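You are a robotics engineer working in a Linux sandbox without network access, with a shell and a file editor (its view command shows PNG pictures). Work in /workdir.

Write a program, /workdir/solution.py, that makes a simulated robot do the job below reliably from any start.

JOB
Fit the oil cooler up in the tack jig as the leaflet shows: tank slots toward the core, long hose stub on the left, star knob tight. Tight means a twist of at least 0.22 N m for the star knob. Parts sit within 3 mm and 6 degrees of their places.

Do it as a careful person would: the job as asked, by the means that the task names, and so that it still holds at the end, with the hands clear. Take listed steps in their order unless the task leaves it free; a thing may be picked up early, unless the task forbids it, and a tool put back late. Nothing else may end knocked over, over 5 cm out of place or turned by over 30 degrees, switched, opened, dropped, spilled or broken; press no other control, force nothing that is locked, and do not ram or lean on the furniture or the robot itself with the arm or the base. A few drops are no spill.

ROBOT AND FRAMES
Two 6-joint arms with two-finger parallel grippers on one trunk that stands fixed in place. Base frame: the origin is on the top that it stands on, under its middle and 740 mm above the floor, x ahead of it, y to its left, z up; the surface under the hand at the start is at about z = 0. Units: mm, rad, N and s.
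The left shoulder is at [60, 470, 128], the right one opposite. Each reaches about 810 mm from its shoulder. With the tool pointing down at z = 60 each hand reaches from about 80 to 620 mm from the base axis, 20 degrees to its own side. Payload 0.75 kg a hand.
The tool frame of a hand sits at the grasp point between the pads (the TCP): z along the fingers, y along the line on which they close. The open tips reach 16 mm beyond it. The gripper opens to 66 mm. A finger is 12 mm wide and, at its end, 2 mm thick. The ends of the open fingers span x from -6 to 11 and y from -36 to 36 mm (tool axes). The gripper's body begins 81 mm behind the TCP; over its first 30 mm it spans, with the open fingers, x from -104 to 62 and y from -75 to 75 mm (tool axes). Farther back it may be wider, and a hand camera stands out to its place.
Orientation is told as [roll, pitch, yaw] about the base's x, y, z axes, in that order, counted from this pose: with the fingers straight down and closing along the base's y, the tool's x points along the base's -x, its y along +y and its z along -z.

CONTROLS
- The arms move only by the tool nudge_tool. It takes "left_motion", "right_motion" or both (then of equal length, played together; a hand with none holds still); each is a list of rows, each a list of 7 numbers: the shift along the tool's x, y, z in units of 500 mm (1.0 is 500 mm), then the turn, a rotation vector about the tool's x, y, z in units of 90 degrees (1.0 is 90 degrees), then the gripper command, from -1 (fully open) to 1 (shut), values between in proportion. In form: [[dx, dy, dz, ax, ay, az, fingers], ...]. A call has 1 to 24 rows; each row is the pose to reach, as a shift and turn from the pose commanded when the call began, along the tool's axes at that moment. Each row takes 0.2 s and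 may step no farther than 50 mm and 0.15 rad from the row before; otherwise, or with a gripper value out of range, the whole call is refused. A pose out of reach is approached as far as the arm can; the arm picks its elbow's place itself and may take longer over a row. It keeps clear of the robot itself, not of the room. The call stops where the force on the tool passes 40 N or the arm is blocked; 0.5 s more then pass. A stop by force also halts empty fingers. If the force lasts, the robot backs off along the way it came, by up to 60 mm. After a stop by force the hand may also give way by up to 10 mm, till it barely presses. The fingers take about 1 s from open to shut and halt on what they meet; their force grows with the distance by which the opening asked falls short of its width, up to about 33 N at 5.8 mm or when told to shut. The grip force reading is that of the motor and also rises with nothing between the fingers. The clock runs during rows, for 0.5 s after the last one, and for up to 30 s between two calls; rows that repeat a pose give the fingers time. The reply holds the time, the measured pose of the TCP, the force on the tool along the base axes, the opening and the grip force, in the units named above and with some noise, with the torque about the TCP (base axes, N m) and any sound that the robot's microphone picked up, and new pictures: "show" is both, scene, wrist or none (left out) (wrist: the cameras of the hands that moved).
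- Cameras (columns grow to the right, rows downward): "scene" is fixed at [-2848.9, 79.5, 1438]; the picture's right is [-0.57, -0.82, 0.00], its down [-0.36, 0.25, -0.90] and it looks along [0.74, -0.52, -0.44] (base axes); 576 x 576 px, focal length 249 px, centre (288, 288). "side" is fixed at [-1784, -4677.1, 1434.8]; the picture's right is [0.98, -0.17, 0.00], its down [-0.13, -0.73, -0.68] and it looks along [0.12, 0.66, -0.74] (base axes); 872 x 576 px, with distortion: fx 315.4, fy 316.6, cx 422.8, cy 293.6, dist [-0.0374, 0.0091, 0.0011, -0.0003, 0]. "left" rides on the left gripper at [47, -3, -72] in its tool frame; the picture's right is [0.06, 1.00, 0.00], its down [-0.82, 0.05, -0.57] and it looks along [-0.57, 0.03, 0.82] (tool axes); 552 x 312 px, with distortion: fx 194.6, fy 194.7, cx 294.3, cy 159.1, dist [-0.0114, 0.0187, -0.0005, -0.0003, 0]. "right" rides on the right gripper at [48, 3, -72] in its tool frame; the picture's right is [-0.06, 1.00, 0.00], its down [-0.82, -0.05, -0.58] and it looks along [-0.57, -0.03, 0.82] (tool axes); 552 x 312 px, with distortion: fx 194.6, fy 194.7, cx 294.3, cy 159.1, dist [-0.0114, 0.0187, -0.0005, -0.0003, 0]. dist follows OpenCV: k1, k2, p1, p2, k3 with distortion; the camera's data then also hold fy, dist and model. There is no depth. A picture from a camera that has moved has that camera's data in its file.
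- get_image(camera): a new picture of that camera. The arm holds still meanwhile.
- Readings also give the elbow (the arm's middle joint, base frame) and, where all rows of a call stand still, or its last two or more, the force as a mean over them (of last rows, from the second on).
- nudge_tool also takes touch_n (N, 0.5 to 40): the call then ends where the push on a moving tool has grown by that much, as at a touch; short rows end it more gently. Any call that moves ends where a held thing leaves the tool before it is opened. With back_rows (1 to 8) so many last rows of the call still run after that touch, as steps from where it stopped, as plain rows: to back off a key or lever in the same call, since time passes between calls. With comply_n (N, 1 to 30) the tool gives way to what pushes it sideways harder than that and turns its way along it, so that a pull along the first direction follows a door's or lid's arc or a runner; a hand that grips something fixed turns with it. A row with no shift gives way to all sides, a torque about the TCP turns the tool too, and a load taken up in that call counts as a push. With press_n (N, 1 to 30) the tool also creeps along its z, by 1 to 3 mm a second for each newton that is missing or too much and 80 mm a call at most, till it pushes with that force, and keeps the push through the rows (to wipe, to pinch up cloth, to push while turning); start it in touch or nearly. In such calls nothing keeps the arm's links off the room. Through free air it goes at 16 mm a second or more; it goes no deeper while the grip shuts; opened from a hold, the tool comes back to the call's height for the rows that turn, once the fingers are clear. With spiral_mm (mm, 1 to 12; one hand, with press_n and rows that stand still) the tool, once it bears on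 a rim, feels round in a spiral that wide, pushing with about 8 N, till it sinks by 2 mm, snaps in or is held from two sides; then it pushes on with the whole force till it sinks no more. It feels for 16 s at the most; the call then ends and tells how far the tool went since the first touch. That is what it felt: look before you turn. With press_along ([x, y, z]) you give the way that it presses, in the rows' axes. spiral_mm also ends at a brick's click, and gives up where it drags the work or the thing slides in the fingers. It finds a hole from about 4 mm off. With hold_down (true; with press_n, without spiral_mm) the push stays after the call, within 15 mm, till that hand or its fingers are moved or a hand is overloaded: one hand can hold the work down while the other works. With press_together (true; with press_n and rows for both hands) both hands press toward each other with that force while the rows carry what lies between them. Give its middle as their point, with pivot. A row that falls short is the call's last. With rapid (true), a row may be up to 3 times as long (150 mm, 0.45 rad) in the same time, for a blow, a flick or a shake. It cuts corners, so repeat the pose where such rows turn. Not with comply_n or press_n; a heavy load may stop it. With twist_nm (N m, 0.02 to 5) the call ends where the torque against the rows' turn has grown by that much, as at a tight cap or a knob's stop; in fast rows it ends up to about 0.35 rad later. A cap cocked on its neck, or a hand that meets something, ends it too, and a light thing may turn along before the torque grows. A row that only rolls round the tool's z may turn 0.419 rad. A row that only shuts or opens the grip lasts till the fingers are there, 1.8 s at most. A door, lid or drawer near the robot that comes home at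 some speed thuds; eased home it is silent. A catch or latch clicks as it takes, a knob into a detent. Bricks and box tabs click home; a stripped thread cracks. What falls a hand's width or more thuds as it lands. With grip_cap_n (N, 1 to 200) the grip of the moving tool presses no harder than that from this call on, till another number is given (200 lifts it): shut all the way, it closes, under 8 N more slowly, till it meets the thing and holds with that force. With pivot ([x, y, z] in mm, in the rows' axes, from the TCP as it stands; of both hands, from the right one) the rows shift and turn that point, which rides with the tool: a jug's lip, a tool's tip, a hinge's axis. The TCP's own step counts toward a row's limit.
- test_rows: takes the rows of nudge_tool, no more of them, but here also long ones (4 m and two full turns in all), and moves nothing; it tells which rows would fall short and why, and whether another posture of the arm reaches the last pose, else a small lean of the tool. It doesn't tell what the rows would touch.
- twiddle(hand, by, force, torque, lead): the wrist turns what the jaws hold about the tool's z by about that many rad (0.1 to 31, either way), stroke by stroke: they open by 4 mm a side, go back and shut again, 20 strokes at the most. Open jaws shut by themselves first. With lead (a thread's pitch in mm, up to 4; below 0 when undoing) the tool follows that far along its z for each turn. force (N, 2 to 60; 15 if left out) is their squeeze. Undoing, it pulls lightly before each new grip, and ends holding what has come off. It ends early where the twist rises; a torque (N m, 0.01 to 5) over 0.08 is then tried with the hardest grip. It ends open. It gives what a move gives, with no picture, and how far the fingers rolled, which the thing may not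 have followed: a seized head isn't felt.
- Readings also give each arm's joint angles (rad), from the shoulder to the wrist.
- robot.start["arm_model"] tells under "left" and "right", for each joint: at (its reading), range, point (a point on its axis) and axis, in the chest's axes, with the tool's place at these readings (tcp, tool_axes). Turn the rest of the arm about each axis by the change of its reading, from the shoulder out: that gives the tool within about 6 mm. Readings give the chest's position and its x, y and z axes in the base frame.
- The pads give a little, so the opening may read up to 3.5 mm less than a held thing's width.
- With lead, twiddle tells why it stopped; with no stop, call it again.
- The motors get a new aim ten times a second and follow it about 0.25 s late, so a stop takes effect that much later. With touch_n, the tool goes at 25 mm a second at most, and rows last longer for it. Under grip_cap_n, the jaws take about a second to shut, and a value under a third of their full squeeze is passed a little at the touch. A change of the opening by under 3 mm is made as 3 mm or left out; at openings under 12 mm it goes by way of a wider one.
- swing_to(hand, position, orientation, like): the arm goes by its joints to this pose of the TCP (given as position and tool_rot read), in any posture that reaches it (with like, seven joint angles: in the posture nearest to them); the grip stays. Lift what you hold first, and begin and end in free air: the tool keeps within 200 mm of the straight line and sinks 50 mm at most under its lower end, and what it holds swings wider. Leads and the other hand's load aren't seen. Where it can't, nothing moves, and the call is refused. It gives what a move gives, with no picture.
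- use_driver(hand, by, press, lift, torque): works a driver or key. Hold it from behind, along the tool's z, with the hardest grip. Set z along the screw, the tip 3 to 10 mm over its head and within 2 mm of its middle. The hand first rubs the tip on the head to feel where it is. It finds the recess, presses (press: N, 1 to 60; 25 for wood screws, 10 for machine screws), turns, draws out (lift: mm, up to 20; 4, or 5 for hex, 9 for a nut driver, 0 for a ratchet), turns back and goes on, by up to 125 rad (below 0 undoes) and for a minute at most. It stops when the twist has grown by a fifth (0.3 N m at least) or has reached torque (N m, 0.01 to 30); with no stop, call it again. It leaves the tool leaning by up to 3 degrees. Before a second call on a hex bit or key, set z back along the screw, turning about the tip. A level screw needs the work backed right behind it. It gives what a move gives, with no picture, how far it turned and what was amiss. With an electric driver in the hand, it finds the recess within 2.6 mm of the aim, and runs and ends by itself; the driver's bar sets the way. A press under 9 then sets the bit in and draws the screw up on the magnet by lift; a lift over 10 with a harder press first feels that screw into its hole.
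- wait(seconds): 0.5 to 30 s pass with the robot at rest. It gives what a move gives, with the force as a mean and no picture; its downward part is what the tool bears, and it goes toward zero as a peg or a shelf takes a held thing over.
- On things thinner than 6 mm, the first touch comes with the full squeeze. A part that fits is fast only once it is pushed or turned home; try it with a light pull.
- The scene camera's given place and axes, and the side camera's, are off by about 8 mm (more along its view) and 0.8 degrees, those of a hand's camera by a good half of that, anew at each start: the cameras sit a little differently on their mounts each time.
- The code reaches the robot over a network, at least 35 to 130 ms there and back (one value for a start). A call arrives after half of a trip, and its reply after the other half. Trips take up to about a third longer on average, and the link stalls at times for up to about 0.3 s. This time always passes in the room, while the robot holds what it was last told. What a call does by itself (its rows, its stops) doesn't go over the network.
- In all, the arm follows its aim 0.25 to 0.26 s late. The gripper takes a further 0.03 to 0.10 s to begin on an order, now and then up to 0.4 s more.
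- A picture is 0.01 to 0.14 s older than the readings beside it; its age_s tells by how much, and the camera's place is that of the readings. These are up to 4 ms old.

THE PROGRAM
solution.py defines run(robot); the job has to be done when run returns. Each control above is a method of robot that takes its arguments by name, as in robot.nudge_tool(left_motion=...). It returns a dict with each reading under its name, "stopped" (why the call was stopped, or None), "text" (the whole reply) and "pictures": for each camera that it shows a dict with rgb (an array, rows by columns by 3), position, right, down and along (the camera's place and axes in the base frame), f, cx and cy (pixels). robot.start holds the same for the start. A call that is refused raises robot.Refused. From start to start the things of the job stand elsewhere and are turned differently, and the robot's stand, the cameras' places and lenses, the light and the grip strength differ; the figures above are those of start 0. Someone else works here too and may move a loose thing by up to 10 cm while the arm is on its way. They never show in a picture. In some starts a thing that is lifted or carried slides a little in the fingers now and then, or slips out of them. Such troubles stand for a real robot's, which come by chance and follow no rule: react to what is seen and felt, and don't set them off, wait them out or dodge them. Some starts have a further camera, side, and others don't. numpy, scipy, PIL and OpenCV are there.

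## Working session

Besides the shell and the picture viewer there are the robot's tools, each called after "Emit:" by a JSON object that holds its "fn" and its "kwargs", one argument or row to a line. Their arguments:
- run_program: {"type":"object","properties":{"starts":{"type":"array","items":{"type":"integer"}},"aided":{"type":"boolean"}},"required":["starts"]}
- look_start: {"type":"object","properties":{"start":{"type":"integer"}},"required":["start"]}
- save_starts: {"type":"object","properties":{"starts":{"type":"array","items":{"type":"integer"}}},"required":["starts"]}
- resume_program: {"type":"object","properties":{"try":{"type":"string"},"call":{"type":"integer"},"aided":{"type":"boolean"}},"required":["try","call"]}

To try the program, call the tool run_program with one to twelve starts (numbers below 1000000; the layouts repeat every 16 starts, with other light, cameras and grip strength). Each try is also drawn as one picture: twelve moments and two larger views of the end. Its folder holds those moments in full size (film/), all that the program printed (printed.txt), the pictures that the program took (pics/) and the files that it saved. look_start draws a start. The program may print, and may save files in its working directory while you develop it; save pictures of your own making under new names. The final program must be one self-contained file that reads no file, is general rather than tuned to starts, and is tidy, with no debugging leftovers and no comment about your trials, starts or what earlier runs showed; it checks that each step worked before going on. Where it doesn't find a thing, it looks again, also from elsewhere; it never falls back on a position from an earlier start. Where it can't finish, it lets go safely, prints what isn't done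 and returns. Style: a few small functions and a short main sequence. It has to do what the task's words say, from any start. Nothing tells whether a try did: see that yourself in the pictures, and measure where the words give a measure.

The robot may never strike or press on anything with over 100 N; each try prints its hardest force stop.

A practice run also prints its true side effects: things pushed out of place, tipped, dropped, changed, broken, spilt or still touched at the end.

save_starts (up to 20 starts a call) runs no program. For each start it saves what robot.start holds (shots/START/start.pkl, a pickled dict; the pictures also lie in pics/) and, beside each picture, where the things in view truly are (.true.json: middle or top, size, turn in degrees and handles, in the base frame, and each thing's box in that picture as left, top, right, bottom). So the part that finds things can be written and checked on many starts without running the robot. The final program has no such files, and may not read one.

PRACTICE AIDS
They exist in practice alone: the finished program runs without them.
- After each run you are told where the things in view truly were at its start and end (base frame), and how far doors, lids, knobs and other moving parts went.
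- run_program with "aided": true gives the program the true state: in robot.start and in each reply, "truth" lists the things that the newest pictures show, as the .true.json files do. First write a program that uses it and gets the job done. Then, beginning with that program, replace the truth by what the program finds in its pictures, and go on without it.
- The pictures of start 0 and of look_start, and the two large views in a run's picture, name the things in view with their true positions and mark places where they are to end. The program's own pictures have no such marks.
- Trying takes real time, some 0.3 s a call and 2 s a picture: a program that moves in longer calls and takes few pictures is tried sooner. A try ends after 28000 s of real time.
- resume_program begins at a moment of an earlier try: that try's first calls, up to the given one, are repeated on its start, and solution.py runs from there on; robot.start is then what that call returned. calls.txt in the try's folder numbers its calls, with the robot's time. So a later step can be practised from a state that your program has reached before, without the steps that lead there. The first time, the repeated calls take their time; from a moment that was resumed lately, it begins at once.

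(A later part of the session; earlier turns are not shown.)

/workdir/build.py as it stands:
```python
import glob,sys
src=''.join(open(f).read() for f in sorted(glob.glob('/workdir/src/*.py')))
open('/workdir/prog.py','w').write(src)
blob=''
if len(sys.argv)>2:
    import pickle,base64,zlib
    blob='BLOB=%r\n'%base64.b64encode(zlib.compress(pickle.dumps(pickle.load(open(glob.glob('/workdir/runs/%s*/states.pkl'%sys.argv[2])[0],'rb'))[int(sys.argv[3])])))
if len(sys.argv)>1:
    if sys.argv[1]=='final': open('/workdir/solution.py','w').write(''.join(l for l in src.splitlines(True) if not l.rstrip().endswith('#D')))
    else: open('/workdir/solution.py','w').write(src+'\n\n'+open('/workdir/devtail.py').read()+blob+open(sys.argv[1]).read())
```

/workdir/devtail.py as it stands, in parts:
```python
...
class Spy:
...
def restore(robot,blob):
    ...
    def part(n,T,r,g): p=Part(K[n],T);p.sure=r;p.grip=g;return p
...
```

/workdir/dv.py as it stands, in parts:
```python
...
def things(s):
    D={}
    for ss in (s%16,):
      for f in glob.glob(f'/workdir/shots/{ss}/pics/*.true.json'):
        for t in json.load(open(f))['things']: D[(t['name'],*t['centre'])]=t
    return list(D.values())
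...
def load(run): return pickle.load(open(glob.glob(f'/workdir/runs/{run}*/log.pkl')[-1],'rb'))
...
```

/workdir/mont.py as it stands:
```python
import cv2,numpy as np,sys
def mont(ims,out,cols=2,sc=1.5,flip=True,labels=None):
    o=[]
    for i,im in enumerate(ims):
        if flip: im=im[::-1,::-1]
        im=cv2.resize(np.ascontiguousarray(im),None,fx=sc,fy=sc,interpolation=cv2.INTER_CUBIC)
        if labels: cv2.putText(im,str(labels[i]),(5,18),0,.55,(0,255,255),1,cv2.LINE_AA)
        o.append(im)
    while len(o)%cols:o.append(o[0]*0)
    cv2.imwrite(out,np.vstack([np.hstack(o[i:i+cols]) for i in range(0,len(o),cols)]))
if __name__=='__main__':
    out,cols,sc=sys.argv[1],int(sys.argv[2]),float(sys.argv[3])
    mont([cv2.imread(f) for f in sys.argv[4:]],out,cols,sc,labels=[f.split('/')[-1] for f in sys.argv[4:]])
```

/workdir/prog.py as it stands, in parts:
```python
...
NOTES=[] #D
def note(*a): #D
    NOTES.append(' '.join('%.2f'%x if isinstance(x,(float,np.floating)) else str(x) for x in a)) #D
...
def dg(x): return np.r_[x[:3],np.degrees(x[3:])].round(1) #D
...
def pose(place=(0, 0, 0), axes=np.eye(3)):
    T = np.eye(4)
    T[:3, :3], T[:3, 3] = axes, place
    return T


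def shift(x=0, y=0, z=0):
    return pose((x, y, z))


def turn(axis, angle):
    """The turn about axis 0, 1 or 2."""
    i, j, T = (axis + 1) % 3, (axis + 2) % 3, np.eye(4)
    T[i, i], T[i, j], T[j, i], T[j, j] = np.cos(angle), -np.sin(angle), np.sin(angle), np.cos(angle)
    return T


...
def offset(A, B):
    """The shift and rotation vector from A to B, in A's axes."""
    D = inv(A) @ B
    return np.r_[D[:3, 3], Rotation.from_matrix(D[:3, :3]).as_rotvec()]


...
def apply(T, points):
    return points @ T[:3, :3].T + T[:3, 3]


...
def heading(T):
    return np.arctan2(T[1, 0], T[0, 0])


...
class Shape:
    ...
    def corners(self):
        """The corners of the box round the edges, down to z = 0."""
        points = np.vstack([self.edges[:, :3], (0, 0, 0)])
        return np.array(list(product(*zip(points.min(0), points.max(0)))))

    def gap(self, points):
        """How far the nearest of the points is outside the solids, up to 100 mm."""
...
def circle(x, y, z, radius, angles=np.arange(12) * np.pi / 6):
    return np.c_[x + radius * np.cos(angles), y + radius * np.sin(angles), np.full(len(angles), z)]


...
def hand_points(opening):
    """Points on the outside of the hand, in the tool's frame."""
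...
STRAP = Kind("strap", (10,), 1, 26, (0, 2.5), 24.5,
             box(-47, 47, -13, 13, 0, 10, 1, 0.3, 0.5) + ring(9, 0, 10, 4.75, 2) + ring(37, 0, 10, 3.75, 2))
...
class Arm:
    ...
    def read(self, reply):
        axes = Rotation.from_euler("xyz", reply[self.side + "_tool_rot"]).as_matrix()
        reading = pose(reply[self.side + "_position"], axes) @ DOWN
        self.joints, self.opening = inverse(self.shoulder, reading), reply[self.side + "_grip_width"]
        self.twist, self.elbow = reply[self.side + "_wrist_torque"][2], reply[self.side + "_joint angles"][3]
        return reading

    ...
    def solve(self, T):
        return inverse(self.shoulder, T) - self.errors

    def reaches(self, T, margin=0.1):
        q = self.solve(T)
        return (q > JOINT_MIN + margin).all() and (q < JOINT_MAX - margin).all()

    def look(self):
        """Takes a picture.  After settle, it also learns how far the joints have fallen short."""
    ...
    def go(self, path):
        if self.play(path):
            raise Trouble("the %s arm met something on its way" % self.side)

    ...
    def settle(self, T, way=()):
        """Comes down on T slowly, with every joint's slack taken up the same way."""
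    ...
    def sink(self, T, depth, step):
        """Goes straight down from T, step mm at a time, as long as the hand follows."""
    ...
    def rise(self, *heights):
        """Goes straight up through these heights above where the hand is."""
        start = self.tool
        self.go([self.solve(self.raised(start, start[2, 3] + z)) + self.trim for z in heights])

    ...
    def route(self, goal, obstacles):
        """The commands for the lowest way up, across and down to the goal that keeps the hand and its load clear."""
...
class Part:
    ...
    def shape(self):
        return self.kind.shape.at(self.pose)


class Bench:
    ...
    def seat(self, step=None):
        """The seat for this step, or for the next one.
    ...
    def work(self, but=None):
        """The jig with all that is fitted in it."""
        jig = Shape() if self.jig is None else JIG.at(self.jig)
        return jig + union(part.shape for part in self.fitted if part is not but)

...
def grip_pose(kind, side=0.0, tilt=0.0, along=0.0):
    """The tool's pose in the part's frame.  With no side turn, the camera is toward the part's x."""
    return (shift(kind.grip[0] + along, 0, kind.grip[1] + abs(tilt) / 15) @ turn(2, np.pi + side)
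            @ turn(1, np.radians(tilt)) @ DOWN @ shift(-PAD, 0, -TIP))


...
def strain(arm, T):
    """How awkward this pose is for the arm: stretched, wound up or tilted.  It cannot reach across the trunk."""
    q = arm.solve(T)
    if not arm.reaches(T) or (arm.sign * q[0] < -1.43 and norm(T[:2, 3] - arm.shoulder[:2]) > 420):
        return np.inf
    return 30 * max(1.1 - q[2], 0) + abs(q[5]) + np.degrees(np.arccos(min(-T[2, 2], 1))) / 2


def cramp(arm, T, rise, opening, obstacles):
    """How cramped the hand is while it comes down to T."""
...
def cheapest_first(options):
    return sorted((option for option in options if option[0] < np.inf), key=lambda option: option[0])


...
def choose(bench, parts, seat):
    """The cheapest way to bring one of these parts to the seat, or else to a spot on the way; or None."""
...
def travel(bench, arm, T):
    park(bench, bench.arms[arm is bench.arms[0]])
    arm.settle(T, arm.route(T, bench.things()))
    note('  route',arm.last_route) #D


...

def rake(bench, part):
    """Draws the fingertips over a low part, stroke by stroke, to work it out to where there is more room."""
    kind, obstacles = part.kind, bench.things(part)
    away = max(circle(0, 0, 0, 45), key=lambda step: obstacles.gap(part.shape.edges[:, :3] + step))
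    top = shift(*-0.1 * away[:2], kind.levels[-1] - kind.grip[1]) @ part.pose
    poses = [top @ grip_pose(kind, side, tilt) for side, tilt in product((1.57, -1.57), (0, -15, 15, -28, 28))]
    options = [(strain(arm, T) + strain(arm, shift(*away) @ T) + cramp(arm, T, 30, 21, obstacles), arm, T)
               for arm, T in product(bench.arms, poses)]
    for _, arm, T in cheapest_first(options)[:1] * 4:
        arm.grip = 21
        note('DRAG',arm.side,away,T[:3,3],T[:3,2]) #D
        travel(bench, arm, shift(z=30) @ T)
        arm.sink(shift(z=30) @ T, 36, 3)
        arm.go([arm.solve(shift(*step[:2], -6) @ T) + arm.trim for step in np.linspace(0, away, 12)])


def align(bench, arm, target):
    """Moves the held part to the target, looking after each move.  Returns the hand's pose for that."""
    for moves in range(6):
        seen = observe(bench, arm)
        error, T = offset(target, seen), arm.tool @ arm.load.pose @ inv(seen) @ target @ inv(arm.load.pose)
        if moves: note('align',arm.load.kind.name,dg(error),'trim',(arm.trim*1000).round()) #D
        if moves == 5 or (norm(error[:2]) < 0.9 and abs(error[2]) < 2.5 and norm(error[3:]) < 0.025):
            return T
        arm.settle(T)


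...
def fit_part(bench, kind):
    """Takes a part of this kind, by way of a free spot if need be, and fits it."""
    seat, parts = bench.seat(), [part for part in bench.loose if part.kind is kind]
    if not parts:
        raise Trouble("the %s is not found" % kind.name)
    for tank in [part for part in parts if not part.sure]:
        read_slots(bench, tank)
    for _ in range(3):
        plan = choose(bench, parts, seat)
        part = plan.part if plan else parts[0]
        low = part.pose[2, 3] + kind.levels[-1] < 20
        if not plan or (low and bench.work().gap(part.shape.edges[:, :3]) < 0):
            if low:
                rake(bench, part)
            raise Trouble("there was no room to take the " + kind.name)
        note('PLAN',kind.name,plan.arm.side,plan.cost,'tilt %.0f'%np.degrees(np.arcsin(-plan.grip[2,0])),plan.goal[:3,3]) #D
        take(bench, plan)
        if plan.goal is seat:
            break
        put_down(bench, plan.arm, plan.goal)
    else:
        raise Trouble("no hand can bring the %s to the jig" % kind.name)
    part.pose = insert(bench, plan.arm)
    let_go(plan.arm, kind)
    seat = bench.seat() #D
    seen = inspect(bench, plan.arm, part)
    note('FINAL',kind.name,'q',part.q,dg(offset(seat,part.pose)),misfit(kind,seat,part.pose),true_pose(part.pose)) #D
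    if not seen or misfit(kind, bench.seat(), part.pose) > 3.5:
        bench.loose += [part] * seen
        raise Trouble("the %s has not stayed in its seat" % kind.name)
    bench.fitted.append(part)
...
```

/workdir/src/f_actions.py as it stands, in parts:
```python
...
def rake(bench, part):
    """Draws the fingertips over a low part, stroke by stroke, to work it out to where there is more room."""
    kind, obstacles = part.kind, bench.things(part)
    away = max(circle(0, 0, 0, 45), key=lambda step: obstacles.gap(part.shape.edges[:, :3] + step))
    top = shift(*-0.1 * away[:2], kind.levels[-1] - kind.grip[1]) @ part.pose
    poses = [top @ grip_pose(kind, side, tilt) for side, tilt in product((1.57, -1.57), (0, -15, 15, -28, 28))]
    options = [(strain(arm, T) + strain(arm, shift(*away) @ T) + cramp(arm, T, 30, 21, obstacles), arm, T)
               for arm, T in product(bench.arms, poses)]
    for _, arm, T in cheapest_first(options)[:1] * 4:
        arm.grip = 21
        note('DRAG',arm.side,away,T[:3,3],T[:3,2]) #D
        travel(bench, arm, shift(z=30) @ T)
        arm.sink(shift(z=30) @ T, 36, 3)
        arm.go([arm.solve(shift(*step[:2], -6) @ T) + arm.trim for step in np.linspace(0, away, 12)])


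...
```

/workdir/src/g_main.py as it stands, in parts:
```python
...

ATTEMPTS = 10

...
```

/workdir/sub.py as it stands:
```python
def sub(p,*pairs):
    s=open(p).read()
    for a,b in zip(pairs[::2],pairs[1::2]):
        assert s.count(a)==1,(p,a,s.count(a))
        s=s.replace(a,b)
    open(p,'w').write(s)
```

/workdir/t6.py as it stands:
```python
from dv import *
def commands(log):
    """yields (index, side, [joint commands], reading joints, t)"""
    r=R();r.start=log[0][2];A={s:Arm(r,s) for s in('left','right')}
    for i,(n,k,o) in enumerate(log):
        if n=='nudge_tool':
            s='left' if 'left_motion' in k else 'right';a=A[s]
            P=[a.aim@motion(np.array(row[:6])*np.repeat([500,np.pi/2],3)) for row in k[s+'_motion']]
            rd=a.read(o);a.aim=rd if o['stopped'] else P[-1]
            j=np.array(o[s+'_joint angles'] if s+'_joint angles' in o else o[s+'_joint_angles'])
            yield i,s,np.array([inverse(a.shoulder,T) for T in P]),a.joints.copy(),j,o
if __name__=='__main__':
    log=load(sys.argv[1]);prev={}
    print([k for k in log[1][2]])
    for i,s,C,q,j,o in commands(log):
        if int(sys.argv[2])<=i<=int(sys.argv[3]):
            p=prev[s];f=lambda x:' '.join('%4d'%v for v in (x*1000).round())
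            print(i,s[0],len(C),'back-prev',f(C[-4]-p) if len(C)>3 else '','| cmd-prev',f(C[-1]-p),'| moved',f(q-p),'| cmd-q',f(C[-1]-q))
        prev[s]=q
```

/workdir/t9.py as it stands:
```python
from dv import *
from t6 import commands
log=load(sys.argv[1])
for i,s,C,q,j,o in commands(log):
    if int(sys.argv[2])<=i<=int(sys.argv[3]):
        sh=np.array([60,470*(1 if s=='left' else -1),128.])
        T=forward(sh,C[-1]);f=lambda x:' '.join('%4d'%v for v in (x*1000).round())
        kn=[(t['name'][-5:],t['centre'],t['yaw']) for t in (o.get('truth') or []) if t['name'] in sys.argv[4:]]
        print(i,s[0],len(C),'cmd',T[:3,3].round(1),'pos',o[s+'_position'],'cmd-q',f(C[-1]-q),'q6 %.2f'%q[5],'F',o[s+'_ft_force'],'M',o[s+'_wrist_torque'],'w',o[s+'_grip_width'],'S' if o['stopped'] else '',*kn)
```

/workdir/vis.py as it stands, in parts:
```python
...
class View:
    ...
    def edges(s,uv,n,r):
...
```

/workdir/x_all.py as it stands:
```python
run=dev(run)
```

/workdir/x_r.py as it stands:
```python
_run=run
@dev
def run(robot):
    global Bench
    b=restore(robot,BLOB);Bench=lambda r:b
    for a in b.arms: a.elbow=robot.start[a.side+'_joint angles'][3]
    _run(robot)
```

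```bash
cd /workdir && export OMP_NUM_THREADS=1 OPENBLAS_NUM_THREADS=1 && grep "DRAG\|PLAN\|TROUBLE" runs/025_start19/notes.txt | head -60 | cut -c1-200; python3 - <<'E'
from dv import *
log=load('025_start19')
last=None
for i,(n,k,o) in enumerate(log[:130]):
    s=[ (t['centre'],t['yaw'],t['tilt']) for t in o.get('truth') or [] if 'strap' in t['name']]
    if s and s!=last: print(i,n,s,o['left_position'],o['left_ft_force']);last=s
E
```

```text
#39 TROUBLE there was no room to take the strap
#75 TROUBLE there was no room to take the strap
#111 TROUBLE there was no room to take the strap
#147 TROUBLE there was no room to take the strap
#183 TROUBLE there was no room to take the strap
#219 TROUBLE there was no room to take the strap
#255 TROUBLE there was no room to take the strap
#291 TROUBLE there was no room to take the strap
#327 TROUBLE there was no room to take the strap
#363 TROUBLE there was no room to take the strap
0 start [([350.0, 61.0, 11.0], 0.0, 30)] [413.0, 62.2, 164.5] [5.8, -5.9, 4.1]
```

```bash
cd /workdir && export OMP_NUM_THREADS=1 OPENBLAS_NUM_THREADS=1 && python3 build.py && cat > t14.py <<'E'
from dv import *
import base64,zlib
exec(open('devtail.py').read().split('def restore')[1].split('def est')[0].join(['def restore','']))
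def st(run,n): return restore(None,base64.b64encode(zlib.compress(pickle.dumps(pickle.load(open(glob.glob('runs/%s*/states.pkl'%run)[0],'rb'))[n]))))
if __name__=='__main__':
    b=st('022_start19',355);part=[p for p in b.loose if p.kind is STRAP][0];kind=STRAP;obstacles=b.things(part)
    print(part.pose[:3,3],np.degrees(heading(part.pose)),b.jig[:3,3])
    away = max(circle(0, 0, 0, 45), key=lambda step: obstacles.gap(part.shape.edges[:, :3] + step))
    for back in (0,.1):
      top = shift(*-back * away[:2], kind.levels[-1] - kind.grip[1]) @ part.pose
      for side,tilt in product((1.57,-1.57),(0,-15,15,-28,28,-40,40)):
        T=top@grip_pose(kind,side,tilt)
        print(back,side,tilt,T[:3,2],'gap %.1f'%min(obstacles.gap(apply(shift(z=z)@T,hand_points(21))) for z in (0,15,30)),[(round(strain(a,T),1),round(strain(a,shift(*away)@T),1),a.reaches(shift(z=30)@T)) for a in b.arms])
E
python3 t14.py
```

```text
[352.9   58.67  -0.  ] 89.72424915356149 [250.98  49.28  -0.  ]
0 1.57 0 [-0. -0. -1.] gap -6.4 [(np.float64(1.0), np.float64(0.9), np.True_), (inf, inf, np.False_)]
0 1.57 -15 [ 0.26 -0.   -0.97] gap -9.1 [(np.float64(8.7), np.float64(8.6), np.True_), (np.float64(21.1), inf, np.True_)]
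0 1.57 15 [-0.26  0.   -0.97] gap -0.2 [(np.float64(9.5), np.float64(17.6), np.True_), (inf, inf, np.False_)]
0 1.57 -28 [ 0.47 -0.   -0.88] gap -18.8 [(np.float64(15.5), np.float64(15.4), np.True_), (np.float64(21.3), np.float64(26.8), np.True_)]
0 1.57 28 [-0.47  0.   -0.88] gap 7.0 [(np.float64(23.4), inf, np.True_), (inf, inf, np.False_)]
0 1.57 -40 [ 0.64 -0.   -0.77] gap -19.2 [(np.float64(21.8), np.float64(21.7), np.True_), (np.float64(23.7), np.float64(27.4), np.True_)]
0 1.57 40 [-0.64  0.   -0.77] gap 7.6 [(inf, inf, np.False_), (inf, inf, np.False_)]
0 -1.57 0 [-0. -0. -1.] gap -5.4 [(np.float64(2.2), np.float64(2.2), np.True_), (inf, inf, np.False_)]
0 -1.57 -15 [-0.26  0.   -0.97] gap 5.6 [(np.float64(10.0), np.float64(17.7), np.True_), (inf, inf, np.False_)]
0 -1.57 15 [ 0.26 -0.   -0.97] gap -9.6 [(np.float64(9.4), np.float64(9.5), np.True_), (np.float64(20.7), inf, np.True_)]
0 -1.57 -28 [-0.47  0.   -0.88] gap 6.1 [(np.float64(23.7), inf, np.True_), (inf, inf, np.False_)]
0 -1.57 28 [ 0.47 -0.   -0.88] gap -17.2 [(np.float64(15.6), np.float64(15.7), np.True_), (np.float64(21.0), np.float64(26.3), np.True_)]
0 -1.57 -40 [-0.64  0.   -0.77] gap 6.9 [(np.float64(39.0), inf, np.False_), (inf, inf, np.False_)]
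0 -1.57 40 [ 0.64 -0.   -0.77] gap -18.7 [(np.float64(21.3), np.float64(21.4), np.True_), (np.float64(23.2), np.float64(27.0), np.True_)]
0.1 1.57 0 [-0. -0. -1.] gap -8.5 [(np.float64(1.0), np.float64(0.9), np.True_), (inf, inf, np.False_)]
0.1 1.57 -15 [ 0.26 -0.   -0.97] gap -9.6 [(np.float64(8.7), np.float64(8.6), np.True_), (np.float64(20.4), inf, np.True_)]
0.1 1.57 15 [-0.26  0.   -0.97] gap -1.4 [(np.float64(8.8), np.float64(16.6), np.True_), (inf, inf, np.False_)]
0.1 1.57 -28 [ 0.47 -0.   -0.88] gap -18.8 [(np.float64(15.5), np.float64(15.4), np.True_), (np.float64(20.8), np.float64(26.1), np.True_)]
0.1 1.57 28 [-0.47  0.   -0.88] gap 2.7 [(np.float64(22.4), inf, np.True_), (inf, inf, np.False_)]
0.1 1.57 -40 [ 0.64 -0.   -0.77] gap -17.6 [(np.float64(21.8), np.float64(21.7), np.True_), (np.float64(23.4), np.float64(27.0), np.True_)]
0.1 1.57 40 [-0.64  0.   -0.77] gap 4.3 [(inf, inf, np.False_), (inf, inf, np.False_)]
0.1 -1.57 0 [-0. -0. -1.] gap -8.9 [(np.float64(2.2), np.float64(2.2), np.True_), (inf, inf, np.False_)]
0.1 -1.57 -15 [-0.26  0.   -0.97] gap 1.1 [(np.float64(9.8), np.float64(16.8), np.True_), (inf, inf, np.False_)]
0.1 -1.57 15 [ 0.26 -0.   -0.97] gap -9.7 [(np.float64(9.4), np.float64(9.5), np.True_), (np.float64(20.1), inf, np.True_)]
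0.1 -1.57 -28 [-0.47  0.   -0.88] gap 3.0 [(np.float64(22.8), inf, np.True_), (inf, inf, np.False_)]
0.1 -1.57 28 [ 0.47 -0.   -0.88] gap -17.9 [(np.float64(15.6), np.float64(15.7), np.True_), (np.float64(20.6), np.float64(25.7), np.True_)]
0.1 -1.57 -40 [-0.64  0.   -0.77] gap 4.1 [(np.float64(37.3), inf, np.True_), (inf, inf, np.False_)]
0.1 -1.57 40 [ 0.64 -0.   -0.77] gap -18.3 [(np.float64(21.3), np.float64(21.4), np.True_), (np.float64(22.9), np.float64(26.5), np.True_)]
```

```bash
cd /workdir && export OMP_NUM_THREADS=1 OPENBLAS_NUM_THREADS=1 && python3 - <<'E'
from sub import sub
sub('src/f_actions.py','top = shift(*-0.1 * away[:2], kind.levels[-1] - kind.grip[1]) @ part.pose','top = part.pose @ shift(z=kind.levels[-1] - kind.grip[1])')
E
python3 build.py x_r.py 022_start19 316
```

```text
(no output)
```

Emit:
{"fn": "resume_program", "kwargs": {
  "try": "022_start19",
  "call": 316,
  "aided": true
}}

```text
start 19: the program ran to its end; ended at 1745 s after 559 calls; force stops 0; side effects: none; picture: runs/026_start19/film.png
truly, at the start (base frame, mm): small core middle [506.0, 381.0, 43.0], turned -18.0 degrees; hold-down strap middle [487.0, -15.0, 5.0], turned -34.0 degrees; foot plate middle [429.0, 204.0, 8.0], turned 148.0 degrees; slotted tank middle [343.0, 335.0, 38.0], turned 81.0 degrees; foot plate middle [426.0, -154.0, 8.0], turned 172.0 degrees; slotted tank middle [310.0, -160.0, 38.0], turned -135.0 degrees; tank lid middle [432.0, 94.0, 6.0], turned 138.0 degrees; short threaded boss middle [446.0, -237.0, 12.0], turned -129.0 degrees; star knob middle [200.0, -169.0, 14.0], turned 125.0 degrees; tack jig middle [271.0, 50.0, 61.0], turned -90.0 degrees; leaflet middle [711.0, -5.0, 133.0], turned -90.0 degrees
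truly, at the end (base frame, mm): small core middle [248.0, 51.0, 55.0], turned -90.0 degrees; hold-down strap middle [350.0, 62.0, 11.0], turned 0.0 degrees; slotted tank middle [248.0, 149.0, 54.0], turned 90.0 degrees; slotted tank middle [248.0, -48.0, 54.0], turned -90.0 degrees; star knob middle [200.0, -169.0, 14.0], turned 125.0 degrees; wide fin middle [247.0, -495.0, 5.0], turned -90.0 degrees; wide fin middle [332.0, -495.0, 5.0], turned -90.0 degrees; narrow fin middle [407.0, -495.0, 5.0], turned -90.0 degrees; long bar middle [460.0, -495.0, 5.0], turned -90.0 degrees; long bar middle [505.0, -495.0, 5.0], turned -90.0 degrees; brazing fixture middle [260.0, -730.0, 47.0], turned -90.0 degrees; graphite block middle [423.0, -730.0, 5.0], turned -90.0 degrees
Trouble: there was no room to take the strap.
Trouble: there was no room to take the strap.
Trouble: there was no room to take the strap.
Trouble: there was no room to take the strap.
Trouble: there was no room to take the strap.
Trouble: there was no room to take the strap.
Trouble: there was no room to take the strap.
Trouble: there was no room to take the strap.
Trouble: there was no room to take the strap.
Trouble: there was no room to take the strap.
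Not done: fitting the strap, fitting the star knob, tightening the star knob.
t 1744.5 calls 560 cpu 152
```

```bash
cd /workdir && export OMP_NUM_THREADS=1 OPENBLAS_NUM_THREADS=1 && grep "DRAG\|PLAN\|TROUBLE" runs/026_start19/notes.txt | head -20 | cut -c1-200; python3 - <<'E'
from dv import *
log=load('026_start19')
last=None
for i,(n,k,o) in enumerate(log[:130]):
    s=[ (t['centre'],t['yaw'],t['tilt']) for t in o.get('truth') or [] if 'strap' in t['name']]
    if s and s!=last: print(i,n,s,o.get('left_position'),o.get('left_ft_force'));last=s
E
```

```text
#39 DRAG left [45.  0.  0.] [353.37  58.28  26.39] [-0.26  0.   -0.97]
#43 DRAG left [45.  0.  0.] [353.37  58.28  26.39] [-0.26  0.   -0.97]
#48 DRAG left [45.  0.  0.] [353.37  58.28  26.39] [-0.26  0.   -0.97]
#53 DRAG left [45.  0.  0.] [353.37  58.28  26.39] [-0.26  0.   -0.97]
#58 TROUBLE there was no room to take the strap
#96 DRAG left [45.  0.  0.] [352.63  57.81  26.39] [-0.26 -0.   -0.97]
#101 DRAG left [45.  0.  0.] [352.63  57.81  26.39] [-0.26 -0.   -0.97]
#106 DRAG left [45.  0.  0.] [352.63  57.81  26.39] [-0.26 -0.   -0.97]
#111 DRAG left [45.  0.  0.] [352.63  57.81  26.39] [-0.26 -0.   -0.97]
#116 TROUBLE there was no room to take the strap
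#154 DRAG left [45.  0.  0.] [353.37  58.71  26.39] [-0.26  0.   -0.97]
#158 DRAG left [45.  0.  0.] [353.37  58.71  26.39] [-0.26  0.   -0.97]
#161 DRAG left [45.  0.  0.] [353.37  58.71  26.39] [-0.26  0.   -0.97]
#166 DRAG left [45.  0.  0.] [353.37  58.71  26.39] [-0.26  0.   -0.97]
#171 TROUBLE there was no room to take the strap
#209 DRAG left [45.  0.  0.] [352.95  58.38  26.39] [-0.26 -0.   -0.97]
#213 DRAG left [45.  0.  0.] [352.95  58.38  26.39] [-0.26 -0.   -0.97]
#218 DRAG left [45.  0.  0.] [352.95  58.38  26.39] [-0.26 -0.   -0.97]
#222 DRAG left [45.  0.  0.] [352.95  58.38  26.39] [-0.26 -0.   -0.97]
#227 TROUBLE there was no room to take the strap
0 start [([350.0, 61.0, 11.0], 0.0, 30)] [413.0, 62.2, 164.5] [5.8, -5.9, 4.1]
```

```bash
cd /workdir && export OMP_NUM_THREADS=1 OPENBLAS_NUM_THREADS=1 && python3 - <<'E'
from sub import sub
s=open('src/f_actions.py').read()
a,b=s.index('def rake'),s.index('def align')
s=s[:a]+'''def shove(bench, part):
    """Pushes a low part with the shut fingertips, from one of its sides, toward where there is more room."""
    kind, obstacles, options = part.kind, bench.things(part), []
    away = max(circle(0, 0, 0, 25), key=lambda step: obstacles.gap(part.shape.edges[:, :3] + step))
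    for arm, side, flip, tilt in product(bench.arms, range(4), (-1, 1), (0, -15, 15, -28, 28)):
        start = (kind.shape.corners[-1, side % 2] + 12) * (part.pose @ turn(2, side * np.pi / 2))[:3, 0]
        T = part.pose @ grip_pose(kind, (side + flip) * np.pi / 2, tilt)
        path = [shift(*step) @ T for step in np.linspace(start, away, 12)]
        if start @ away < 8 * norm(start):
            options.append((sum(strain(arm, P) + cramp(arm, P, 40, 0, obstacles) for P in path[::3]), arm, path))
    for _, arm, path in cheapest_first(options)[:1]:
        arm.grip = 0
        note('DRAG',arm.side,away,path[0][:3,3],path[0][:3,2]) #D
        travel(bench, arm, shift(z=40) @ path[0])
        arm.sink(shift(z=40) @ path[0], 40, 4)
        arm.go([arm.solve(P) + arm.trim for P in path])
        arm.rise(10, 40)


'''+s[b:]
open('src/f_actions.py','w').write(s)
sub('src/g_main.py','''        part = plan.part if plan else parts[0]
        low = part.pose[2, 3] + kind.levels[-1] < 20
        if not plan or (low and bench.work().gap(part.shape.edges[:, :3]) < 0):
            if low:
                rake(bench, part)
            raise''','''        if not plan:
            if parts[0].pose[2, 3] + kind.levels[-1] < 30:
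                shove(bench, parts[0])
            raise''','''    part.pose = insert''','''    part = plan.part
    part.pose = insert''')
E
python3 build.py && cat > t15.py <<'E'
from t14 import *
import prog
b=st('022_start19',355);part=[p for p in b.loose if p.kind is STRAP][0]
def tr(bench,arm,T): print(NOTES[-1],len(arm.route(T,bench.things())));raise EOFError
prog.travel=tr
J=b.jig
for x,y,yaw in [(None,0,0),(104,0,90),(104,60,90),(104,-100,90),(112,0,80),(-59,0,90),(-59,90,90),(-80,-60,90),(20,169,0),(20,-169,0),(120,0,60)]:
    if x is not None: part.pose=J@shift(x,y)@turn(2,np.radians(yaw))
    t=time.time();p=choose(b,[part],b.seat());print(x,y,yaw,'plan',p and round(p.cost),end=' ')
    try: shove(b,part);print('none')
    except EOFError: pass
    print('    %.0fs'%(time.time()-t))
E
python3 t15.py
```

```text
None 0 0 plan None DRAG left [25.  0.  0.] [353.69 117.67  18.89] [-0.26  0.   -0.97] 5
    1s
104 0 90 plan None DRAG left [25.  0.  0.] [355.44 108.35  18.88] [-0.26 -0.   -0.97] 5
    1s
104 60 90 plan None DRAG left [25.  0.  0.] [358.4  168.35  17.48] [-0. -0. -1.] 5
    1s
104 -100 90 plan None DRAG right [25.  0.  0.] [ 358.58 -109.65   17.5 ] [-0. -0. -1.] 5
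    1s
112 0 80 plan None DRAG left [25.  0.  0.] [380.34 106.21  17.07] [-0.25  0.04 -0.97] 5
    1s
-59 0 90 plan None DRAG left [-25.   0.   0.] [195.44 108.25  17.5 ] [-0. -0. -1.] 7
    1s
-59 90 90 plan None DRAG left [-25.   0.   0.] [184.62 198.24  17.08] [ 0.26  0.   -0.97] 5
    1s
-80 -60 90 plan None DRAG right [-25.   0.   0.] [174.48  48.23  17.5 ] [-0. -0. -1.] 6
    1s
20 169 0 plan None DRAG left [ 0. 25.  0.] [329.87 221.83  17.48] [-0. -0. -1.] 5
    1s
20 -169 0 plan None DRAG right [ 12.5  -21.65   0.  ] [ 212.09 -120.24   18.9 ] [-0.    0.26 -0.97] 5
    1s
120 0 60 plan 69 none
    1s
```

```bash
cd /workdir && python3 build.py x_r.py 022_start19 316
```

```text
(no output)
```

Emit:
{"fn": "resume_program", "kwargs": {
  "try": "022_start19",
  "call": 316,
  "aided": true
}}

```text
start 19: the program ran to its end; ended at 1427 s after 458 calls; force stops 0; side effects: none; picture: runs/027_start19/film.png
truly, at the start (base frame, mm): small core middle [506.0, 381.0, 43.0], turned -18.0 degrees; hold-down strap middle [487.0, -15.0, 5.0], turned -34.0 degrees; foot plate middle [429.0, 204.0, 8.0], turned 148.0 degrees; slotted tank middle [343.0, 335.0, 38.0], turned 81.0 degrees; foot plate middle [426.0, -154.0, 8.0], turned 172.0 degrees; slotted tank middle [310.0, -160.0, 38.0], turned -135.0 degrees; tank lid middle [432.0, 94.0, 6.0], turned 138.0 degrees; short threaded boss middle [446.0, -237.0, 12.0], turned -129.0 degrees; star knob middle [200.0, -169.0, 14.0], turned 125.0 degrees; tack jig middle [271.0, 50.0, 61.0], turned -90.0 degrees; leaflet middle [711.0, -5.0, 133.0], turned -90.0 degrees
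truly, at the end (base frame, mm): small core middle [248.0, 51.0, 55.0], turned -90.0 degrees; hold-down strap middle [350.0, 61.0, 11.0], turned 0.0 degrees; slotted tank middle [248.0, 149.0, 54.0], turned 90.0 degrees; slotted tank middle [248.0, -48.0, 54.0], turned -90.0 degrees; star knob middle [200.0, -169.0, 14.0], turned 125.0 degrees; wide fin middle [247.0, -495.0, 5.0], turned -90.0 degrees; wide fin middle [332.0, -495.0, 5.0], turned -90.0 degrees; narrow fin middle [407.0, -495.0, 5.0], turned -90.0 degrees; long bar middle [460.0, -495.0, 5.0], turned -90.0 degrees; long bar middle [505.0, -495.0, 5.0], turned -90.0 degrees; brazing fixture middle [260.0, -730.0, 47.0], turned -90.0 degrees; graphite block middle [423.0, -730.0, 5.0], turned -90.0 degrees
Trouble: there was no room to take the strap.
Trouble: there was no room to take the strap.
Trouble: there was no room to take the strap.
Trouble: there was no room to take the strap.
Trouble: there was no room to take the strap.
Trouble: there was no room to take the strap.
Trouble: there was no room to take the strap.
Trouble: there was no room to take the strap.
Trouble: there was no room to take the strap.
Trouble: there was no room to take the strap.
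Not done: fitting the strap, fitting the star knob, tightening the star knob.
t 1427.0 calls 459 cpu 133
```

```bash
cd /workdir && export OMP_NUM_THREADS=1 OPENBLAS_NUM_THREADS=1 && cat > t16.py <<'E'
from dv import *
log=load(sys.argv[1]);last=None
for i,(n,k,o) in enumerate(log[:int(sys.argv[3])]):
    s=[ (t['centre'],t['yaw'],t['tilt']) for t in o.get('truth') or [] if sys.argv[2] in t['name']]
    if s and s!=last: print(i,n,s,o.get('left_position'),o.get('left_ft_force'));last=s
E
grep "DRAG\|PLAN\|TROUBLE" runs/027_start19/notes.txt | head -20 | cut -c1-200; python3 t16.py 027_start19 strap 200 | head -16
```

```text
#39 DRAG left [25.  0.  0.] [353.31 117.32  18.89] [-0.26  0.   -0.97]
#45 TROUBLE there was no room to take the strap
#85 DRAG left [25.  0.  0.] [352.63 117.67  18.89] [-0.26  0.   -0.97]
#91 TROUBLE there was no room to take the strap
#131 DRAG left [25.  0.  0.] [353.6  117.54  18.89] [-0.26  0.   -0.97]
#137 TROUBLE there was no room to take the strap
#177 DRAG left [25.  0.  0.] [352.94 117.23  18.89] [-0.26  0.   -0.97]
#183 TROUBLE there was no room to take the strap
#223 DRAG left [25.  0.  0.] [352.87 117.07  18.89] [-0.26 -0.   -0.97]
#228 TROUBLE there was no room to take the strap
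#268 DRAG left [25.  0.  0.] [353.62 117.5   18.89] [-0.26  0.   -0.97]
#274 TROUBLE there was no room to take the strap
#314 DRAG left [25.  0.  0.] [353.   117.01  18.89] [-0.26 -0.   -0.97]
#319 TROUBLE there was no room to take the strap
#359 DRAG left [25.  0.  0.] [353.13 117.51  18.89] [-0.26  0.   -0.97]
#364 TROUBLE there was no room to take the strap
#404 DRAG left [25.  0.  0.] [353.67 117.83  18.89] [-0.26  0.   -0.97]
#409 TROUBLE there was no room to take the strap
#449 DRAG left [25.  0.  0.] [352.76 116.83  18.89] [-0.26  0.   -0.97]
#454 TROUBLE there was no room to take the strap
0 start [([350.0, 61.0, 11.0], 0.0, 30)] [413.0, 62.2, 164.5] [5.8, -5.9, 4.1]
```

```bash
cd /workdir && export OMP_NUM_THREADS=1 OPENBLAS_NUM_THREADS=1 && python3 - <<'E'
from dv import *
log=load('027_start19')
for i in list(range(39,48))+list(range(86,92)):
    n,k,o=log[i]
    print(i,n,len(k.get('left_motion',[])),o.get('left_position'),o.get('left_tool_rot'),o.get('left_ft_force'),o.get('left_grip_width'),o['stopped'])
E
sed -n 1,10p runs/027_start19/notes.txt | cut -c1-200; python3 t9.py 022_start19 312 315 'hold-down strap'
```

```text
39 get_image 0 None None None None None
40 nudge_tool 24 [351.9, 122.0, 127.1] [-0.005, -0.26, -3.108] [-5.6, 5.1, -1.2] 0.0 None
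41 nudge_tool 10 [354.6, 118.0, 74.4] [0.002, -0.258, -3.116] [1.2, -1.5, 3.1] 0.0 None
42 nudge_tool 6 [355.4, 118.8, 54.0] [0.002, -0.258, -3.116] [0.8, -0.3, 2.5] 0.0 None
43 nudge_tool 6 [357.0, 117.5, 32.0] [0.0, -0.257, -3.112] [-0.1, -0.6, 2.2] 0.0 None
44 nudge_tool 12 [381.3, 61.7, 36.4] [0.002, -0.257, -3.114] [-7.1, 8.6, -0.8] 0.0 None
45 nudge_tool 2 [380.9, 62.6, 74.1] [-0.009, -0.265, -3.108] [1.0, 0.9, -3.3] 0.0 None
46 nudge_tool 1 [381.0, 62.7, 75.6] [-0.007, -0.263, -3.105] [7.0, -7.5, -0.4] 0.0 None
47 nudge_tool 5 [380.5, 63.2, 75.5] [-0.011, -0.267, -3.105] [-4.1, 4.5, -1.6] 10.0 None
86 nudge_tool 24 [351.2, 121.8, 125.8] [-0.005, -0.266, -3.105] [-5.1, 6.8, -1.5] 0.0 None
87 nudge_tool 10 [354.4, 118.9, 73.8] [0.004, -0.26, -3.112] [1.1, -1.3, 2.4] 0.0 None
88 nudge_tool 6 [354.8, 118.6, 52.9] [0.004, -0.258, -3.114] [1.8, -1.2, 2.9] 0.0 None
89 nudge_tool 6 [356.5, 117.4, 33.6] [0.002, -0.258, -3.112] [0.2, -0.5, 3.1] 0.0 None
90 nudge_tool 12 [379.4, 61.8, 37.0] [0.002, -0.26, -3.114] [-7.7, 7.3, -0.3] 0.0 None
91 nudge_tool 2 [380.5, 65.0, 74.4] [-0.007, -0.267, -3.107] [1.0, 0.1, -3.4] 0.0 None
#39 follow [np.float64(0.46700899342577384), np.float64(0.4668481322315287)] [ 0.1  0.2 -0.  -0.   0.  -0.1]
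#39 found strap 0.54 [354.  58.]
#39 found star knob 0.48 [ 204. -170.]
#39 DRAG left [25.  0.  0.] [353.31 117.32  18.89] [-0.26  0.   -0.97]
#41   route (12, np.int64(110), False)
#45 TROUBLE there was no room to take the strap
#85 follow [np.float64(0.46091030912493763), np.float64(0.2170040647310327)] [-0.  -0.1 -0.  -0.   0.  -0. ]
#85 found strap 0.50 [354.  58.]
#85 found star knob 0.46 [ 204. -170.]
#85 DRAG left [25.  0.  0.] [352.63 117.67  18.89] [-0.26  0.   -0.97]
312 l 6 cmd [425.8  53.7  29.6] pos [422.9, 50.8, 35.6] cmd-q    2   10    2   14   -6    5 q6 0.68 F [0.9, -2.0, 3.0] M [0.08, 0.16, 0.0] w 39.6  ('strap', [422.0, 54.0, 5.0], 0.0)
313 l 6 cmd [426.   53.8  15.8] pos [423.6, 51.1, 20.0] cmd-q    2    6    2   13   -4    5 q6 0.68 F [1.7, -2.6, 2.1] M [0.09, 0.13, -0.01] w 39.6  ('strap', [422.0, 54.0, 5.0], 0.0)
314 l 1 cmd [426.4  51.2  22.9] pos [423.2, 52.0, 21.3] cmd-q   -1    0   -6   13   -5    0 q6 0.68 F [-4.5, 5.2, -0.9] M [0.05, 0.0, 0.01] w 39.6  ('strap', [422.0, 54.0, 5.0], 0.0)
315 l 5 cmd [426.4  51.2  22.9] pos [423.1, 51.3, 21.3] cmd-q   -1   -1   -4   16   -5   -1 q6 0.68 F [-2.0, 2.4, 1.3] M [0.13, -0.01, 0.01] w 25.9  ('strap', [423.0, 53.0, 5.0], 0.0)
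```

```bash
cd /workdir && python3 - <<'E'
from sub import sub
sub('src/f_actions.py','''        arm.grip = 0
        note('DRAG',arm.side,away,path[0][:3,3],path[0][:3,2]) #D
        travel(bench, arm, shift(z=40) @ path[0])
        arm.sink(shift(z=40) @ path[0], 40, 4)
''','''        arm.grip, above = 0, shift(z=40) @ path[0]
        note('DRAG',arm.side,away,path[0][:3,3],path[0][:3,2]) #D
        travel(bench, arm, above)
        arm.look()
        arm.settle(above)
        arm.look()
        arm.sink(above, 41, 4)
        note('  down err',dg(offset(path[0],arm.tool))) #D
''')
E
python3 build.py x_r.py 022_start19 316
```

```text
(no output)
```

Emit:
{"fn": "resume_program", "kwargs": {
  "try": "022_start19",
  "call": 316,
  "aided": true
}}

```text
start 19: the program ran to its end; ended at 1266 s after 332 calls; force stops 0; side effects: none; picture: runs/028_start19/film.png
truly, at the start (base frame, mm): small core middle [506.0, 381.0, 43.0], turned -18.0 degrees; hold-down strap middle [487.0, -15.0, 5.0], turned -34.0 degrees; foot plate middle [429.0, 204.0, 8.0], turned 148.0 degrees; slotted tank middle [343.0, 335.0, 38.0], turned 81.0 degrees; foot plate middle [426.0, -154.0, 8.0], turned 172.0 degrees; slotted tank middle [310.0, -160.0, 38.0], turned -135.0 degrees; tank lid middle [432.0, 94.0, 6.0], turned 138.0 degrees; short threaded boss middle [446.0, -237.0, 12.0], turned -129.0 degrees; star knob middle [200.0, -169.0, 14.0], turned 125.0 degrees; tack jig middle [271.0, 50.0, 61.0], turned -90.0 degrees; leaflet middle [711.0, -5.0, 133.0], turned -90.0 degrees
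truly, at the end (base frame, mm): small core middle [248.0, 51.0, 55.0], turned -90.0 degrees; hold-down strap middle [281.0, 51.0, 103.0], turned -90.0 degrees; slotted tank middle [249.0, 149.0, 54.0], turned 90.0 degrees; tank lid middle [248.0, -48.0, 92.0], turned 90.0 degrees; slotted tank middle [248.0, -48.0, 54.0], turned -90.0 degrees; tank lid middle [249.0, 149.0, 92.0], turned 90.0 degrees; long hose stub middle [249.0, 148.0, 112.0], turned 101.0 degrees; short threaded boss middle [248.0, -48.0, 102.0], turned -69.0 degrees; star knob middle [290.0, 50.0, 122.0], turned 166.0 degrees; wide fin middle [247.0, -495.0, 5.0], turned -90.0 degrees; wide fin middle [332.0, -495.0, 5.0], turned -90.0 degrees; narrow fin middle [407.0, -495.0, 5.0], turned -90.0 degrees; long bar middle [460.0, -495.0, 5.0], turned -90.0 degrees; long bar middle [505.0, -495.0, 5.0], turned -90.0 degrees; brazing fixture middle [260.0, -730.0, 47.0], turned -90.0 degrees; graphite block middle [423.0, -730.0, 5.0], turned -90.0 degrees
Trouble: there was no room to take the strap.
Trouble: there was no room to take the strap.
Trouble: there was no room to take the strap.
The oil cooler is fitted up and the star knob is tight.
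t 1265.6 calls 333 cpu 92
```

```bash
cd /workdir && export OMP_NUM_THREADS=1 OPENBLAS_NUM_THREADS=1 && grep "DRAG\|PLAN\|TROUBLE\|down err" runs/028_start19/notes.txt | head -14 | cut -c1-200; python3 t16.py 028_start19 strap 200 | head -12
```

```text
#39 DRAG left [25.  0.  0.] [353.35 117.3   18.89] [-0.26  0.   -0.97]
#47   down err [ 1.7 -1.5  1.7  0.2  0.2 -0.3]
#49 TROUBLE there was no room to take the strap
#89 DRAG left [25.  0.  0.] [371.29  75.1   18.89] [-0.26  0.04 -0.97]
#97   down err [ 1.  -0.8  2.2  0.1  0.  -0.3]
#99 TROUBLE there was no room to take the strap
#139 DRAG right [25.  0.  0.] [357.39 -81.93  17.08] [-0.25  0.07 -0.97]
#146   down err [ 1.4  1.3  1.6  0.1  0.2 -0.3]
#148 TROUBLE there was no room to take the strap
#187 PLAN strap left 57.87 tilt -12 [283.67  49.28  97.99]
#197   down err [-0.4  0.7  1.  -0.3 -0.5 -0.3]
#214 PLAN star knob right 47.79 tilt 0 [155.75 -70.84   0.02]
#224   down err [-1.7 -1.2  1.5  0.  -0.2 -0.1]
#233 PLAN star knob left 16.66 tilt 0 [292.67  49.29 115.49]
0 start [([350.0, 61.0, 11.0], 0.0, 30)] [413.0, 62.2, 164.5] [5.8, -5.9, 4.1]
48 nudge_tool [([359.0, 18.0, 5.0], -10.0, 0)] [380.7, 64.8, 25.6] [-6.8, 8.2, 0.8]
49 nudge_tool [([359.0, 17.0, 5.0], -10.0, 0)] [378.8, 66.4, 50.9] [3.0, -3.1, -2.6]
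98 nudge_tool [([363.0, -22.0, 5.0], -16.0, 0)] [389.9, 22.9, 26.3] [-7.6, 11.2, 0.3]
99 nudge_tool [([364.0, -22.0, 5.0], -16.0, 0)] [380.4, 34.4, 55.7] [9.4, -12.9, 0.2]
147 nudge_tool [([370.0, 23.0, 5.0], 6.0, 0)] [233.1, 436.2, 283.9] [0.0, -0.9, 0.3]
148 nudge_tool [([370.0, 24.0, 5.0], 6.0, 0)] [233.1, 436.2, 283.9] [0.3, -0.4, 0.2]
```

```bash
cd /workdir && python3 - <<'E'
from sub import sub
sub('src/g_main.py','ATTEMPTS = 10','ATTEMPTS = 14')
sub('src/f_actions.py','circle(0, 0, 0, 25)','circle(0, 0, 0, 30)')
E
python3 build.py x_all.py
```

```text
(no output)
```

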